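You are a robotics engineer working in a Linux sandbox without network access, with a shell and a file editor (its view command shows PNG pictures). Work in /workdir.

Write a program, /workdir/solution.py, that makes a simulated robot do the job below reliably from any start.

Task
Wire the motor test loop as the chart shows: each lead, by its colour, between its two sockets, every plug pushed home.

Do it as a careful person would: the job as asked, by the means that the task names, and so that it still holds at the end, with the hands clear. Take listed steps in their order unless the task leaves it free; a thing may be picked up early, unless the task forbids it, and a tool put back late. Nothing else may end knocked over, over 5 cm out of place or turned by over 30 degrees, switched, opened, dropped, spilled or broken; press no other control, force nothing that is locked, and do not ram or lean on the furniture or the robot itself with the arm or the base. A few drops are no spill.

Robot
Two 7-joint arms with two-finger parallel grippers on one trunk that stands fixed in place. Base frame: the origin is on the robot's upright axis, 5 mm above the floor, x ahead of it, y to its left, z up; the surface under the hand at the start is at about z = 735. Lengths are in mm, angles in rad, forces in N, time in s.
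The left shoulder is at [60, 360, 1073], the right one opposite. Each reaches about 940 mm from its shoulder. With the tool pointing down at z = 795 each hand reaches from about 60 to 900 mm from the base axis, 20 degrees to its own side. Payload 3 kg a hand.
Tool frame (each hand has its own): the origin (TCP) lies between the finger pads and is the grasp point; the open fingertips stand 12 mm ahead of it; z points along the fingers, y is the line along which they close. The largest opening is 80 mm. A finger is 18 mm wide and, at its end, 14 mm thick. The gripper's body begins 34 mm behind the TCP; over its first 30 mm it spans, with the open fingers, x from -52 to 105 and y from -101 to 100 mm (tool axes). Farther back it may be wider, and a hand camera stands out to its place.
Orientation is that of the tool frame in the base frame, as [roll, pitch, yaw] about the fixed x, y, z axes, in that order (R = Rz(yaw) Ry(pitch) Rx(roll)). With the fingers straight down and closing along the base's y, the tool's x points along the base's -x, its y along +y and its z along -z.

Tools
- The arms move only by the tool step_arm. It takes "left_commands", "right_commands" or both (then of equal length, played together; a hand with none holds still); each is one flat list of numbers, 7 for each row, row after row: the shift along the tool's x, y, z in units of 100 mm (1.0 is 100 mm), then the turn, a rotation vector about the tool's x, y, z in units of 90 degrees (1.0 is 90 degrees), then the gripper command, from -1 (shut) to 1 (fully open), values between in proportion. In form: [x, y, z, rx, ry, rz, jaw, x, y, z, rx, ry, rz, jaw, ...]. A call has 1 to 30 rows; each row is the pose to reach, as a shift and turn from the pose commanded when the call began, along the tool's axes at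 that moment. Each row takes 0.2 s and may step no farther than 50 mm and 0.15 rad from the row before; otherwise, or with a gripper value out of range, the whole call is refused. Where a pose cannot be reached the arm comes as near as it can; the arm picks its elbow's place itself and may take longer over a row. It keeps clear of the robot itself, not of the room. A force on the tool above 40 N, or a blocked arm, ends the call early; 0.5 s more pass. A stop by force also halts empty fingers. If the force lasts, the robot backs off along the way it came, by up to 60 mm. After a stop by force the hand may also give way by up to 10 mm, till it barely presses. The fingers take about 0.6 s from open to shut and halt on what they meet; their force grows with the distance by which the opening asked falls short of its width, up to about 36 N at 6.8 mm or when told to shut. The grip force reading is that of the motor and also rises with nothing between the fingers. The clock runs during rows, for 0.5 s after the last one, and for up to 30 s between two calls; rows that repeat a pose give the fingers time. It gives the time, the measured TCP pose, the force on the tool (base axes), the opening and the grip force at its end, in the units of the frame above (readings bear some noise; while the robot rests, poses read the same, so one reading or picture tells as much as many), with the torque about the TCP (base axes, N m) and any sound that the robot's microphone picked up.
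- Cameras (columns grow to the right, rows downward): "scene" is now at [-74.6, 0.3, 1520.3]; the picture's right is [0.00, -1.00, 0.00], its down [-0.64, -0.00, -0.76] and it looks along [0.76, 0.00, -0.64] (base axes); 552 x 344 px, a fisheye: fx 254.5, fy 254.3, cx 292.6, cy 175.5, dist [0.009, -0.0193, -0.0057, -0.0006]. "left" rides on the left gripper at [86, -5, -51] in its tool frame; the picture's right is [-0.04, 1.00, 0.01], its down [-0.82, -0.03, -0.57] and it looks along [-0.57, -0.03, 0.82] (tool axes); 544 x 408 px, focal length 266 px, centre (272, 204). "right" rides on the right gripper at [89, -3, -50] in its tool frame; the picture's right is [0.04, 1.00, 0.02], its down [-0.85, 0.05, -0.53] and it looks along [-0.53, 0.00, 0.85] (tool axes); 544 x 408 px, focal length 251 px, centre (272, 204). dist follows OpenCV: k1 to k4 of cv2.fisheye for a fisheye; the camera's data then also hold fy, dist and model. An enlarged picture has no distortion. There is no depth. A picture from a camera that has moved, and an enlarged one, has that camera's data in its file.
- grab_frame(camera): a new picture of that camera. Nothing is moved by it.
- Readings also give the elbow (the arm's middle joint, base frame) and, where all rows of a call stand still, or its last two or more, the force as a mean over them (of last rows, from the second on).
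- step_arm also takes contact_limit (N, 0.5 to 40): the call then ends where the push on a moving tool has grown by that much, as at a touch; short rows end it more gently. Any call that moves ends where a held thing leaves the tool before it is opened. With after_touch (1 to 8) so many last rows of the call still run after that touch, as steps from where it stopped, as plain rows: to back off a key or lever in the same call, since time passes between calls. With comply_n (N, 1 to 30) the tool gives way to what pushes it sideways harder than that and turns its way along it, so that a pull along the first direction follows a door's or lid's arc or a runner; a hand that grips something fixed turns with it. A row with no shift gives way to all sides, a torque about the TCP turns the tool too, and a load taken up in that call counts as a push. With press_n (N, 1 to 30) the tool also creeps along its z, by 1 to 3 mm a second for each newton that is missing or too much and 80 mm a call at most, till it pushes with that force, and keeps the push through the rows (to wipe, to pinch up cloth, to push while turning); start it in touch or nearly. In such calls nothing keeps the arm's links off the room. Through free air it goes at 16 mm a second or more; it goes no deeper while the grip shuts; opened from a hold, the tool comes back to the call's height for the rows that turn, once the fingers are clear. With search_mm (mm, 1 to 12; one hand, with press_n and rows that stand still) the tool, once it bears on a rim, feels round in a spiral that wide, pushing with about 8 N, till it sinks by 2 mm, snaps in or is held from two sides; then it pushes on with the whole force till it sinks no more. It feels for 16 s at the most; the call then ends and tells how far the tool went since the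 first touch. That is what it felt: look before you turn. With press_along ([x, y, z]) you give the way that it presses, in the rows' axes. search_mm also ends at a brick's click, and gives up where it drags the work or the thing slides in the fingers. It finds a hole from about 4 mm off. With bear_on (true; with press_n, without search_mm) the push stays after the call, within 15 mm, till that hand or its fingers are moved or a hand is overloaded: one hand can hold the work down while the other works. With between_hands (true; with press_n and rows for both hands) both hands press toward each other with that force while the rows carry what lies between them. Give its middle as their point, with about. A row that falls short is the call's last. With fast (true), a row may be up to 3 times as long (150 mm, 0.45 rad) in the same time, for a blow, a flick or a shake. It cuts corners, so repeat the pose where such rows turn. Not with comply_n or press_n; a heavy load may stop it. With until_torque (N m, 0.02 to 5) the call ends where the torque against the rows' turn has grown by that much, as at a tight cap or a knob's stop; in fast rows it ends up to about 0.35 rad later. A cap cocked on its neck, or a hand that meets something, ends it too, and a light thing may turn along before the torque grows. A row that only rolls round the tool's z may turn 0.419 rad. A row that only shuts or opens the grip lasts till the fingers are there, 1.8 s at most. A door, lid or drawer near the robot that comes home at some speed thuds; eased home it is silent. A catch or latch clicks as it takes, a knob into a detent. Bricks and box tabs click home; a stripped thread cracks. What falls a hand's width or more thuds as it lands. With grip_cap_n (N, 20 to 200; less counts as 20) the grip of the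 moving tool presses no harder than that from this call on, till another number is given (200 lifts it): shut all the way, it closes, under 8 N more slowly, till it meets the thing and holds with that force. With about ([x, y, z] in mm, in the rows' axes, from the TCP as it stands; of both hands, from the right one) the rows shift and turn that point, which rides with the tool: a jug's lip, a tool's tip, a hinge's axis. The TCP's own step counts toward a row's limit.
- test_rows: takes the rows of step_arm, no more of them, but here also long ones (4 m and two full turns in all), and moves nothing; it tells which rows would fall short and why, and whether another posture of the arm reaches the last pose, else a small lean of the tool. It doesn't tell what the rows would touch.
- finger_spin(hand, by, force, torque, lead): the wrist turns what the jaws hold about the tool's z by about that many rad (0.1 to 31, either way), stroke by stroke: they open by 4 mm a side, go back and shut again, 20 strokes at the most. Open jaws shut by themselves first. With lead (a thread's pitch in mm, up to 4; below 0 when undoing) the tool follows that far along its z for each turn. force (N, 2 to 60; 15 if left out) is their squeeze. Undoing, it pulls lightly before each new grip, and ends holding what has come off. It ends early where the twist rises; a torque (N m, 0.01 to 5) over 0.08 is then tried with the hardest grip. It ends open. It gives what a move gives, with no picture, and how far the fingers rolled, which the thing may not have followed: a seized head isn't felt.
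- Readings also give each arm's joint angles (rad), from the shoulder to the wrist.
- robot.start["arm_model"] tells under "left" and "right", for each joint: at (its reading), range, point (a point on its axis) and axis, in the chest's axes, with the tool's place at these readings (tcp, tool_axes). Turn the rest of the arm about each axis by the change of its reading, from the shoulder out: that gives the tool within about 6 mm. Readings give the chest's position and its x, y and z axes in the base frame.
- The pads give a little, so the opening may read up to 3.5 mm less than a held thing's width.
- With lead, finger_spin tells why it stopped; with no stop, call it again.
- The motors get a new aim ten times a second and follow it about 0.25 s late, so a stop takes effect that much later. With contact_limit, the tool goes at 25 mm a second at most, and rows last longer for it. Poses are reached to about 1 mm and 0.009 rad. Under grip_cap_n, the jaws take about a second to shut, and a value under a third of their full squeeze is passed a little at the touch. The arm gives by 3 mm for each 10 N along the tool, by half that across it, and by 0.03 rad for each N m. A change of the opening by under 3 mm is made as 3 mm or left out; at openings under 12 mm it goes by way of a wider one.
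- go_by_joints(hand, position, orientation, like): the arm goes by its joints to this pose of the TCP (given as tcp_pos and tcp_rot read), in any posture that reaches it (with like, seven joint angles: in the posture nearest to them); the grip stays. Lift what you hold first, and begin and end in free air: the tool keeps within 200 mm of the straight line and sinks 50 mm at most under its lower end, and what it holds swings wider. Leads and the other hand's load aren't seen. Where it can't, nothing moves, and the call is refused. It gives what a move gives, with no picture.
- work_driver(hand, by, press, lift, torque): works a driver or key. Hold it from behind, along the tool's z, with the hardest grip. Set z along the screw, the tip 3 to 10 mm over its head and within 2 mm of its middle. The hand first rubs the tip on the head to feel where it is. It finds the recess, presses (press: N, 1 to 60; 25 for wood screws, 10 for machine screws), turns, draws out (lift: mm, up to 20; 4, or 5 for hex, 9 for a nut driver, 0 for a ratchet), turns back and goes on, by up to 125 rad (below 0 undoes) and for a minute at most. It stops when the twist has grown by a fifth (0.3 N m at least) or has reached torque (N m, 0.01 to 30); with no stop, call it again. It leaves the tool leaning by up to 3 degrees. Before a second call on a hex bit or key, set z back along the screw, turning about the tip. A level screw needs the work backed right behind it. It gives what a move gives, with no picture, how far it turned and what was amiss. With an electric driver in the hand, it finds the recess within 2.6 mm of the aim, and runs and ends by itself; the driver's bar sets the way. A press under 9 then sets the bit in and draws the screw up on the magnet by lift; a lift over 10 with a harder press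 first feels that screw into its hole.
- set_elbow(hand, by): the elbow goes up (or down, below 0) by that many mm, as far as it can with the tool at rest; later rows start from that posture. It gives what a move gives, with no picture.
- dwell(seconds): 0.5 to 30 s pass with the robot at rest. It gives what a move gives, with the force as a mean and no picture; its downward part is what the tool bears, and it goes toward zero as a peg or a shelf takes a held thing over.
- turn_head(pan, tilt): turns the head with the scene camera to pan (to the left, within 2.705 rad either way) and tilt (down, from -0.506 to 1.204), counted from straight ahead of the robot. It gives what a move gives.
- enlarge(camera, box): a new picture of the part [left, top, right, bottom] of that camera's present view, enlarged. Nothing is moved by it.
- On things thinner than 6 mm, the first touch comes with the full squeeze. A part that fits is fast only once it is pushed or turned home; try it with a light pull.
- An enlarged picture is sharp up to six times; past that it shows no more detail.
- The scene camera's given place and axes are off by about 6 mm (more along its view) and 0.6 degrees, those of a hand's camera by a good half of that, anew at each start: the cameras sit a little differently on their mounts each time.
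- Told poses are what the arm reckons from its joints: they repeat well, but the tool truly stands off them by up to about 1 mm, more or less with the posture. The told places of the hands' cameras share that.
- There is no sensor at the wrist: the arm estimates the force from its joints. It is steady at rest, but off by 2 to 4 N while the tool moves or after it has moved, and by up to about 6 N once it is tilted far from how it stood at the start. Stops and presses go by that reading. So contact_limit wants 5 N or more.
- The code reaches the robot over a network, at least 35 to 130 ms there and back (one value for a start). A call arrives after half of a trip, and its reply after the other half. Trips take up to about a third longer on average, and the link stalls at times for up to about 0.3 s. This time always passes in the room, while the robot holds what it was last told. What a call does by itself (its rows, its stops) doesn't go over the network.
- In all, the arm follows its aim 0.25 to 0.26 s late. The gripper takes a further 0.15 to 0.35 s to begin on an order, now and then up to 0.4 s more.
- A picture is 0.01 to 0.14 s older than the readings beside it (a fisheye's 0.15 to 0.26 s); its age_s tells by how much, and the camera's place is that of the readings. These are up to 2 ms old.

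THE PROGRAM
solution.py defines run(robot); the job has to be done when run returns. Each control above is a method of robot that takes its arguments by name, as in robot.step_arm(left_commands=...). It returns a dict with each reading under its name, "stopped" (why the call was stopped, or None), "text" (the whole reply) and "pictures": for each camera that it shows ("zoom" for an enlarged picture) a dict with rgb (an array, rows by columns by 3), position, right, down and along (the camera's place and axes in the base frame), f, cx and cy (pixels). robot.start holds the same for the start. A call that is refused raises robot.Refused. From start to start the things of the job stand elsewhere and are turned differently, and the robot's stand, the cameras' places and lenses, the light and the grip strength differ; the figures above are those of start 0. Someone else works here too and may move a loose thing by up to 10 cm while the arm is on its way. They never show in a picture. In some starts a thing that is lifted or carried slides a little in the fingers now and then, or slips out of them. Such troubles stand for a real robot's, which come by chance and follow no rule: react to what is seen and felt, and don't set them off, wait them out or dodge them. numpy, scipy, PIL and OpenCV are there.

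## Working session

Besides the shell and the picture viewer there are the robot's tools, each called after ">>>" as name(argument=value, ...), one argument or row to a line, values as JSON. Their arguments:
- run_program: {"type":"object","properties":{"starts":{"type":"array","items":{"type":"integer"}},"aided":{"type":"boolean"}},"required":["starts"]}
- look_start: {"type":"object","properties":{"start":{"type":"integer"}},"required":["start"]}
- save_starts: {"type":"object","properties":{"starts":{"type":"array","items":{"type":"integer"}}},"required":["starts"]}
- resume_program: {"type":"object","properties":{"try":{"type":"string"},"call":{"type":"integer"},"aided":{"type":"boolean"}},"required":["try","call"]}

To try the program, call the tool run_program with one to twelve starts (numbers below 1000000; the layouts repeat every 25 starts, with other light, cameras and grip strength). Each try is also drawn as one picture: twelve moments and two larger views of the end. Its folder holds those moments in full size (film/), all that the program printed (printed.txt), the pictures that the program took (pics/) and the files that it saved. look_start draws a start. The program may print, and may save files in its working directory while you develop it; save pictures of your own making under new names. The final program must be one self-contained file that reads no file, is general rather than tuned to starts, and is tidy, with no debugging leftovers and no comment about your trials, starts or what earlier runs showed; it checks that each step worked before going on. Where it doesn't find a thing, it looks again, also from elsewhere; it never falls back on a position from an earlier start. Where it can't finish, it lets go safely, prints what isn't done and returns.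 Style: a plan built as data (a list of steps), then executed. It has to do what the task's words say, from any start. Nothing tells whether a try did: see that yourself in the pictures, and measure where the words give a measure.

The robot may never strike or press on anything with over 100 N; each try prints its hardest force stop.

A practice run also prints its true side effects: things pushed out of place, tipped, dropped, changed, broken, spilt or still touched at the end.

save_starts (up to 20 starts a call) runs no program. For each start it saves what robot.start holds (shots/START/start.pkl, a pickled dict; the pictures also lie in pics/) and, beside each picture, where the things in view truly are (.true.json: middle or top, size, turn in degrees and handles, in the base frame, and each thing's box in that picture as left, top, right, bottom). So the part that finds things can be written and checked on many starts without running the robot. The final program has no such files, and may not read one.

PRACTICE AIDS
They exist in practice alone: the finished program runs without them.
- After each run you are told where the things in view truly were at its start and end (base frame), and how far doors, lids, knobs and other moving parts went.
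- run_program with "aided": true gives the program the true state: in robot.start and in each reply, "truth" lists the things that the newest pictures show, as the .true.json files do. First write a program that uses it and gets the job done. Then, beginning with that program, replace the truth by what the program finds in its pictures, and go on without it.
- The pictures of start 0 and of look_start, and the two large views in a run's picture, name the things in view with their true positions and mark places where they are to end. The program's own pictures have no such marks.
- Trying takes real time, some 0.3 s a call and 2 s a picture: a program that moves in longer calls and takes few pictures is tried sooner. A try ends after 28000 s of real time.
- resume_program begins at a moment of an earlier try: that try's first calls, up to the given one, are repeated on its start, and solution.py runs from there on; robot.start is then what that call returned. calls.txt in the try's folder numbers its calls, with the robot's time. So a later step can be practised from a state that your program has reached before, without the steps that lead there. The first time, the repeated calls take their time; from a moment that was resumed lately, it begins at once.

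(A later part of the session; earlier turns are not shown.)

```bash
cd /workdir && sed -n 1480,1930p solution.py
```

```text
            self.park()
        if np.ptp(rises) > 3:
            rises = [min(rises)]
        bench.origin = bench.origin + np.mean(rises) * UP

    def seated_hulls(self):
        plug = grid([-BARREL - CONE, 0], [-7, 7], [-7, 7]) @ self.bench.axes
        return [self.bench.sockets[socket] + plug for socket in self.seated]

    def reach(self, arm, pose, opening):
        """Take an empty hand to a pose, over the top of everything unless the straight way is free."""
        if arm.is_cramped:
            self.park()
        over = max(self.bench.table_z + CLEAR_HEIGHT, pose.position[2])
        detour = [arm.aim.at_z(max(over, arm.aim.position[2])), pose.at_z(over)]
        arm.move(*([] if arm.passes(self.skyline, [arm.aim, pose], opening) else detour), pose, opening=opening)

    def look_pose(self, grasp):
        """A pose above a grasp from which the hand's camera has it in the middle of the picture."""
        arm = grasp.arm
        sight = arm.camera_place + 165 * arm.camera_axes[:, 2]
        pose = replace(grasp.pose, position=grasp.point - grasp.pose.axes @ sight)
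        while not arm.passes(self.skyline, [pose, grasp.pose.at_z(pose.position[2])], LOOK_OPENING):
            pose = pose.shifted(12 * UP)
        return pose

    def look_closely(self, grasp):
        arm = grasp.arm
        self.reach(arm, self.look_pose(grasp), LOOK_OPENING)
        hulls = [arm.to_base(finger) for finger in finger_hulls(arm.opening)] + self.seated_hulls()
        corners = grasp.point + grid([-110, 110], [-110, 110], [0])
        return TableMap(self.bench, [arm.look(grasp.point, 1.7)], corners, 0.5, grasp.point[2] - self.bench.table_z, hulls)

    # Handling a lead

    def seat_next_plug(self):
        """Bring one more plug home; leads that cannot be taken as they lie are laid out first."""
        while self.transfers_left > 0:
            self.transfers_left -= 1
            transfer = self.choose_transfer()
            lead, arm = transfer.planner.lead, transfer.grasp.arm
            arm.sounds.clear()
            lead.tries += 1
            try:
                transfer = self.confirm(transfer)
                self.carry_out(transfer)
            except Setback as setback:
                print(f"{lead.colour} lead: {setback}; trying again")
                lead.setbacks.append(transfer.grasp)
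                self.give_up(transfer)
            if transfer.socket not in lead.seated:
                lead.taken_at.append(transfer.grasp.point)
                self.shake_off(arm, lead.colour)
                self.park()
            if arm.last_heard("pop"):
                for seat in self.seated.values():
                    seat.is_doubted = True
                self.inspect()
            elif transfer.socket in lead.seated:
                self.check_seat(lead, transfer.socket)
            if transfer.socket in lead.seated:
                lead.taken_at.clear()
                for other in self.leads:
                    other.tries = 0
                return
        raise Setback("the leads have been moved often enough")

    def choose_transfer(self):
        for onlooker in (None, *self.arms):
            survey = self.survey(onlooker)
            offers = [Planner(survey, self.skyline, self.arms, lead).offers() for lead in self.leads if lead.open_sockets]
            transfer = self.first_in_reach(t for _, t in heapq.merge(*offers, key=lambda offer: offer[0]) if t)
            if transfer:
                return transfer
        raise Setback("no lead can be taken as it lies")

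    def first_in_reach(self, transfers):
        for transfer in itertools.islice(transfers, 25):
            grasp = transfer.grasp
            stroke = [] if transfer.socket is None else [transfer.way[-1].shifted(STANDOFF * self.inward - 15 * UP)]
            if grasp.arm.can_follow([self.look_pose(grasp), grasp.pose, *transfer.way, *stroke]):
                return transfer
        return None

    def confirm(self, transfer):
        """Look from the hand and fit the transfer to what lies there now."""
        if transfer.grasp.is_rake:
            return transfer
        for _ in range(3):
            planned = transfer.grasp
            transfer = self.first_in_reach(transfer.planner.revised(transfer, self.look_closely(planned)))
            if transfer is None:
                raise Setback("seen from close by, it cannot be taken there")
            if length(transfer.grasp.point - planned.point) < 36:
                return transfer
        raise Setback("it does not lie where it was seen")

    def carry_out(self, transfer):
        grasp, arm, way = transfer.grasp, transfer.grasp.arm, transfer.way
        rise = self.touch_down(arm, grasp.pose, grasp.opening, 3)
        if rise > (3.0 if grasp.on_barrel else 2.0):
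            raise Setback("a finger came down on something")
        for lead in self.leads:
            lead.moved_last = lead is transfer.planner.lead
        if grasp.is_rake:
            self.rake(arm, way[0].shifted(rise * UP))
            return
        arm.set_opening(0)
        self.check_hold(grasp)
        if transfer.socket is None:
            self.draw_out(grasp, *way[:2])
            arm.move(*way[2:-1], step=14)
            self.lay_down(arm, way[-1])
        else:
            hold = self.suit_grip(grasp, transfer.planner.lead.colour, min(rise, 1))
            self.draw_out(grasp, *way[:2])
            arm.move(*way[2:], step=14)
            self.check_hold(grasp)
            self.plug_in(hold, transfer.planner.lead, transfer.socket)

    def suit_grip(self, grasp, colour, rise):
        """Take a plug anew, at a tilt that suits it, as long as it is seen to lie propped up by a cord."""
        arm = grasp.arm
        front = grasp.point + rise * UP + GRIP_BEHIND * along(grasp.pose.heading)
        for tries_left in (3, 2, 1, 0):
            hold = Hold(arm, colour, arm.to_tool(front) * [1, 0, 1], arm.tilt)
            sighting = tries_left and self.sight_plug(hold)
            if not sighting or (sits_within(grasp.pose.tilt, sighting[1], 11, 9) and sighting[1] < FACE_HIDDEN_TILT):
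                break
            tilt = np.clip(arm.tilt + PLUG_TILTS.mean() - sighting[1], 0, PLUG_TILTS[1])
            pose = arm.aim.leaned(tilt - arm.aim.tilt, grasp.point)
            pose = pose.at_z(arm.aim.position[2] + finger_drop(tilt) - finger_drop(arm.aim.tilt))
            if abs(tilt - arm.tilt) < 0.05 or not self.has_room(arm, pose):
                break
            arm.set_opening(16)
            arm.try_move(pose, contact_limit=SNAG_FORCE)
            arm.set_opening(0)
            self.check_hold(grasp)
        return hold

    def touch_down(self, arm, pose, opening, doubt):
        """Feel for the table with the fingers, slowly within doubt of pose; gives how much higher it is."""
        z = np.clip(arm.aim.position[2] - self.bench.table_z, CARRY_HEIGHT, CLEAR_HEIGHT) + self.bench.table_z
        self.reach(arm, pose.at_z(z), opening)
        arm.move(pose.at_z(self.bench.table_z + CARRY_HEIGHT), step=30)
        arm.move(pose.shifted(14 * UP), step=4)
        arm.take_measured_as_aim()
        arm.try_move(pose.shifted(doubt * UP), step=2, contact_limit=TOUCH_FORCE)
        arm.try_move(pose.shifted(-(doubt + 1) * UP), step=0.8, contact_limit=TOUCH_FORCE)
        return arm.position[2] - pose.position[2]

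    def draw_out(self, grasp, above, goal):
        """Lift the lead and take it to goal; it is put back if it holds the hand back twice."""
        arm = grasp.arm
        for _ in range(2):
            lifted = arm.aim.at_z(max(above.position[2], arm.position[2]))
            arrived = arm.try_move(lifted, goal, step=25, contact_limit=SNAG_FORCE)
            self.check_hold(grasp)
            if arrived:
                return
        arm.try_move(grasp.pose.at_z(min(above.position[2], arm.position[2])), step=14)
        self.lay_down(arm, grasp.pose)
        raise Setback("it is caught on something")

    @staticmethod
    def check_hold(grasp):
        least, most = (6.5, 11.5) if grasp.on_barrel else (0.6, 8.0)
        if not least < grasp.arm.opening < most:
            raise Setback(f"the fingers do not hold it (they are {grasp.arm.opening} mm apart)")

    def lay_down(self, arm, pose):
        arm.try_move(pose.shifted(20 * UP), step=14)
        arm.try_move(pose.shifted(2 * UP), step=2.5, contact_limit=SNAG_FORCE)
        self.release(arm)

    def rake(self, arm, end):
        arm.try_move(arm.aim.at_z(end.position[2] + 0.5), step=1)
        arm.try_move(end.shifted(0.5 * UP), step=5, contact_limit=SNAG_FORCE + 3)
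        arm.move(arm.aim.shifted(5 * self.inward + UP), arm.aim.shifted(5 * self.inward + 30 * UP), step=6)

    def release(self, arm):
        """As a cord may spring up between the fingers, it is let go from some height, and the hand opens wide."""
        holds_cord = 0.6 < arm.opening < 6.5
        if not holds_cord:
            arm.set_opening(20)
        low, high = arm.aim.shifted((30 if holds_cord else 12) * UP), arm.aim.shifted(45 * UP)
        arm.try_move(low, step=5, contact_limit=SNAG_FORCE)
        arm.spread([20] + [width for width in range(30, 76, 9) if arm.passes(self.skyline, [low, high], width)])
        arm.try_move(high, step=5, contact_limit=SNAG_FORCE)

    def shake_off(self, arm, colour):
        """Gently raise a hand that has let go, and narrow it so that a loop round both fingers drops.

        A finger on which a cord hangs is lowered and slipped out sideways, well inside the table's edge.
        """
        def rise(height):
            return arm.try_move(arm.aim.at_z(table_z + height), step=5, contact_limit=SNAG_FORCE)

        table_z = self.bench.table_z
        for _ in range(4):
            if arm.position[2] > table_z + 100:
                return
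            rise(100)
            sides = arm.hooked_fingers(colour, self.bench)
            if sides and rise(CLEAR_HEIGHT):
                sides &= arm.hooked_fingers(colour, self.bench)
            arm.set_opening(min(arm.asked_opening, 20))
            if not sides and rise(CLEAR_HEIGHT):
                return
            for side, back in itertools.product(sides or (-1, 1), sorted(range(-125, 126, 25), key=abs)):
                low = arm.aim.at_z(table_z + finger_drop(arm.aim.tilt) + 12).shifted(-back * self.inward)
                way = [low.at_z(arm.aim.position[2]), low, low.shifted(45 * side * low.axes[:, 1])]
                is_near_edge = min(self.bench.margin(pose.position) for pose in way) < 80
                if not is_near_edge and arm.passes(self.skyline, [arm.aim, *way], 75):
                    arm.try_move(*way, step=10, opening=75, contact_limit=SNAG_FORCE)
                    break

    def give_up(self, transfer):
        """Put a lead that is still in the hand down on a free spot."""
        grasp, arm = transfer.grasp, transfer.grasp.arm
        if arm.is_shut and transfer.socket in self.seated:
            self.leave_plug(arm)
        if arm.is_shut and arm.opening > 0.6 and arm.position[2] > grasp.pose.position[2] + 8:
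            laying = transfer.planner.laying(grasp, arm.aim)
            if laying and arm.can_follow(laying.way) and arm.try_move(*laying.way[:-1], contact_limit=SNAG_FORCE):
                self.lay_down(arm, laying.way[-1])
        self.let_go(arm)

    def let_go(self, arm):
        """Lower whatever a shut hand may still hold to the table, clear of the boxes, and open it."""
        if not arm.is_shut:
            return
        down = arm.aim.at_z(self.bench.table_z + finger_drop(arm.aim.tilt))
        if arm.position[2] > down.position[2] + 8:
            for _ in range(12):
                if self.bench.local(down.position)[0] < -110 and arm.passes(self.skyline, [down]):
                    break
                down = down.shifted(-15 * self.inward)
            arm.try_move(down.at_z(arm.aim.position[2]), down.shifted(14 * UP), contact_limit=SNAG_FORCE)
        self.release(arm)

    # Plugging in

    def plug_in(self, hold, lead, number):
        """Push the plug in the hand home."""
        arm = hold.arm
        standoff, socket = arm.aim, self.sight_socket(arm, number)
        for aims in AIMS:
            sighting = self.sight_plug(hold)
            if not sighting or not sits_within(arm.tilt, sighting[1], 14, 19):
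                raise Setback("the plug does not sit well in the fingers")
            home, pitch = self.levelled(arm, standoff, socket, *sighting)
            arm.move(home.shifted(-(PIN + 22) * self.inward), step=15)
            arm.move(home.shifted(-(PIN + 12) * self.inward), step=2.5)
            if self.insert(arm, home, pitch, aims):
                seat = lead.seated[number] = Seat(arm)
                seat.snapped = self.push(arm, socket)
                self.leave_plug(arm)
                return
            arm.move(standoff, step=15)
        raise Setback("the plug does not go in")

    @staticmethod
    def sight_plug(hold):
        """Where the held plug's front is, in the tool's axes, and the hand's tilt at which it is level; else None."""
        arm = hold.arm
        taken, ahead = arm.to_base(hold.front), along(arm.heading)
        view = arm.look(taken - 10 * ahead, 2.5)
        seen = fit_plug(view, hold.colour, taken + 2 * ahead, arm.heading, NOSE_OUTLINE, 7.5)
        if seen is None:
            return None
        pitch, seen = plug_pitch(view, seen, arm.heading)

        # The sight line is followed to the height that the front had as the plug lay on the table.
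        turned, shift = arm.tilt - hold.tilt, (seen - taken) @ ahead
        slope = np.sin(pitch - turned)
        rise = max(GRIP_BEHIND * slope, -0.7, PIN_RADIUS - PLUG_RADIUS - (PIN - 1) * slope)
        rise += shift * np.tan(turned) - 0.2 * (shift + 1)
        return arm.to_tool(view.on_plane(view.project(seen), seen + rise * UP)), arm.tilt - pitch

    def levelled(self, arm, pose, socket, front, level_tilt):
        """The pose that brings a plug home as level as the box allows, and how far the plug still points upward."""
        for tilt in min(level_tilt, PLUG_TILTS[1]) + np.radians(np.arange(25)):
            home = Pose(socket - tool_axes(pose.heading, tilt) @ front, pose.heading, tilt)
            if tilt >= PLUG_TILTS[0] or self.has_room(arm, home):
                break
        return home, tilt - level_tilt

    def has_room(self, arm, pose):
        """Whether the hand, but for its fingers, is clear of the boxes."""
        body = arm.shape()[arm.shape()[:, 2] < -30]
        return self.skyline.clears(pose.position + body @ pose.axes.T)

    def sight_socket(self, arm, number):
        """A socket's place, bettered by a look from where the hand is."""
        socket = self.sockets_for[arm][number]
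        view = arm.look(socket, 2.5)
        seen = find_socket(view, socket, self.bench.heading, number % 2, 6)
        if seen is None:
            return socket
        ray = view.rays(view.project(seen))
        return view.origin + ray * ((socket - view.origin) @ ray)

    def insert(self, arm, home, pitch, aims):
        """Feel the pin into its hole; tells whether it only needs pushing now, else it ends clear of the box.

        A plug that is not level binds; the hand then goes up or down, which turns it in the fingers.
        """
        def depth():
            return (arm.position - home.position) @ self.inward + face

        face = PIN  # how far short of home the hand is when the pin meets the box
        level_z = home.position[2] + GRIP_BEHIND * np.sin(pitch)
        for offset in aims:
            aim = home.shifted(offset @ self.bench.axes[1:] - PIN * np.sin(pitch) * UP)
            arm.take_measured_as_aim()
            arm.move(aim.shifted(-(face + 4) * self.inward), step=2.5)
            arm.take_measured_as_aim()
            arm.try_move(aim, step=1.2, contact_limit=TOUCH_FORCE)
            if depth() < GUIDED_DEPTH:
                arm.press(self.inward, ENTRY_FORCE, 8, comply_n=SIDE_FORCE)
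            if depth() < CAUGHT_DEPTH:
                face -= depth()
            for z in level_z + np.array([0, 0, 0, -3, -3, 3, 3, 3]):
                rise = np.clip(z - arm.position[2], -2.5, 2.5)
                if CAUGHT_DEPTH <= depth() < GUIDED_DEPTH and abs(rise) > 0.7:
                    arm.press(self.inward, ENTRY_FORCE, 8, arm.aim.shifted(rise * UP))
            if depth() >= GUIDED_DEPTH:
                return True
            arm.move(arm.aim.shifted(-(depth() + 6) * self.inward), step=2.5)
        return False

    def push(self, arm, socket):
        """Push the held plug, then ease off lest the hand jump as it opens; tells whether it snapped in."""
        for force, lean in PUSHES:
            pose = arm.aim.leaned(lean, socket)
            arm.press(self.inward, force, 14, pose if self.has_room(arm, pose) else None, comply_n=SIDE_FORCE)
            if arm.last_heard("snap", "pop") == "snap":
                break
        arm.press(self.inward, REST_FORCE, 8, comply_n=SIDE_FORCE)
        return arm.last_heard("snap", "pop") == "snap"

    def leave_plug(self, arm):
        arm.set_opening(19)
        arm.move(arm.aim.shifted(22 * UP - 6 * self.inward), step=8)

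    def seat_pose(self, arm, number, back, height, tilt):
        """A pose facing a socket, back from it and above it."""
        return self.facing_boxes(arm, self.sockets_for[arm][number] - back * self.inward + height * UP, tilt)

    def seat_gap(self, arm, colour, number):
        """How far a plug of this colour is seen to stand out of a socket; None if there is none."""
        socket = self.sockets_for[arm][number]
        for back in (60, 85):
            self.reach(arm, self.seat_pose(arm, number, back, 55, LOOK_TILT), 40)
            view = arm.look(socket - 20 * self.inward, 3)
            front = fit_plug(view, colour, socket - 5 * self.inward, self.bench.heading, TAIL_OUTLINE, 9)
            if front is not None:
                return (socket - front) @ self.inward
        return None

    def check_seat(self, lead, number):
        """Look at a socket that should have the lead's plug, and push that again if it may not be home."""
        seat = lead.seated[number]
        gap = self.seat_gap(seat.arm, lead.colour, number)
        if gap is None:
            seat.snapped = seat.snapped and not seat.is_doubted and not self.has_stray_plug(lead)
        elif gap > LARGEST_GAP or seat.is_doubted or not seat.snapped:
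            self.push_again(seat, number, max(gap, 0))
        seat.is_doubted = False
        if not seat.snapped:
            print(f"{lead.colour} lead: a plug is not in its socket; trying again")
            del lead.seated[number]

    def has_stray_plug(self, lead):
        """Whether more of a lead's plugs lie on the table than it has open sockets."""
        return len(self.survey().plugs(lead.colour)) > len(lead.open_sockets)

    def push_again(self, seat, number, gap):
        """Push a plug in a socket by the end of its barrel; one that has never snapped in is taken out."""
        arm, tilt = seat.arm, PLUG_TILTS[0]
        pose = self.seat_pose(arm, number, gap + BARREL + CONE, finger_drop(tilt) - PLUG_RADIUS - 3, tilt)
        arm.move(pose.shifted(25 * UP), opening=20)
        arm.try_move(pose, step=3, contact_limit=TOUCH_FORCE)
        arm.sounds.clear()
        arm.set_opening(0)
        seat.snapped = arm.opening > 2.5 and (self.push(arm, self.sockets_for[arm][number]) or seat.snapped)
        if seat.snapped:
            self.leave_plug(arm)
        else:
            arm.try_move(arm.aim.shifted(-30 * self.inward), step=2)
            self.let_go(arm)

    def inspect(self):
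        """Look again at every plug that has been put in."""
        for arm, number, lead in itertools.product(self.arms, range(2 * BOXES), self.leads):
            if number in lead.seated and lead.seated[number].arm is arm:
                self.park(but=arm)
                self.check_seat(lead, number)


@dataclass(frozen=True)
class Step:
    title: str
    action: object


PREPARATION = [
    Step("clear the view", Job.park),
    Step("find the boxes", Job.find_boxes),
    Step("read the chart", Job.read_chart),
    Step("measure the sockets", Job.measure_sockets),
    Step("feel for the table", Job.feel_table),
]
CLOSING = [Step("take the hands away", Job.park)]
WIRING_ROUNDS = 5


def wiring_plan(job):
    """One step for each socket that still lacks its plug, and a check of them all."""
    steps = [Step("plug in an end", Job.seat_next_plug) for lead in job.leads for _ in lead.open_sockets]
    return steps + [Step("check the plugs", Job.inspect)]


def execute(job, plan):
    """Take the steps in their order, up to the first that fails; tells whether all worked."""
    for step in plan:
        try:
            step.action(job)
        except (Setback, job.robot.Refused) as trouble:
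            print(f"Could not {step.title}: {trouble}")
            for arm in job.arms:
                job.let_go(arm)
            return False
    return True


def run(robot):
    job = Job(robot)
    if execute(job, PREPARATION):
        for _ in range(WIRING_ROUNDS):
            if job.unconnected and job.transfers_left:
                execute(job, wiring_plan(job))
    execute(job, CLOSING)
    print(f"Not done: the {', '.join(job.unconnected)} lead(s)." if job.unconnected else "All leads are connected.")
```

```bash
cd /workdir && cat dev/sv.py; python dev/sv.py 054_start122; head -5 runs/054_start122/calls.txt; ls runs/054_start122
```

```text
# sv.py run [from to] : surveys of a run without hooks, straightened
exec(open('/workdir/dev/dv.py').read())
import os,json
d='/workdir/runs/%s/pics/'%sys.argv[1]
ks=sorted(int(f.split('_')[0]) for f in os.listdir(d) if f.endswith('zoom.png'))
def P(k):
    j=json.load(open(d+'%03d_zoom.json'%k)); j['rgb']=cv2.imread(d+'%03d_zoom.png'%k); return j
S=[k for k in ks if k+1 in ks and k+2 in ks and P(k)['position'][2]>1400]
if len(sys.argv)>2: S=[k for k in S if int(sys.argv[2])<=k<=int(sys.argv[3])]
ims=[]
for k in S:
    V=[View(P(i)) for i in(k,k+1,k+2)]; c=V[0].on_plane(V[0].centre,740*UP)
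    G=c*[1,1,0]+np.dstack([*np.meshgrid(np.arange(0,-430,-2.),np.arange(480,-400,-2.),indexing='ij'),np.full((215,440),740)])
    im=np.zeros(G.shape,np.uint8)
    for v in V[::-1]: m=v.shows(G); im[m]=v.resample(G)[m]
    ims.append(im)
montage(ims,'/workdir/dev/v.png',4,S)
1 1.3 s step_arm
2 4.5 s step_arm
3 5.7 s go_by_joints
4 6.6 s step_arm
5 9.8 s step_arm
calls.txt
film
film.png
pics
printed.txt
solution.py
```

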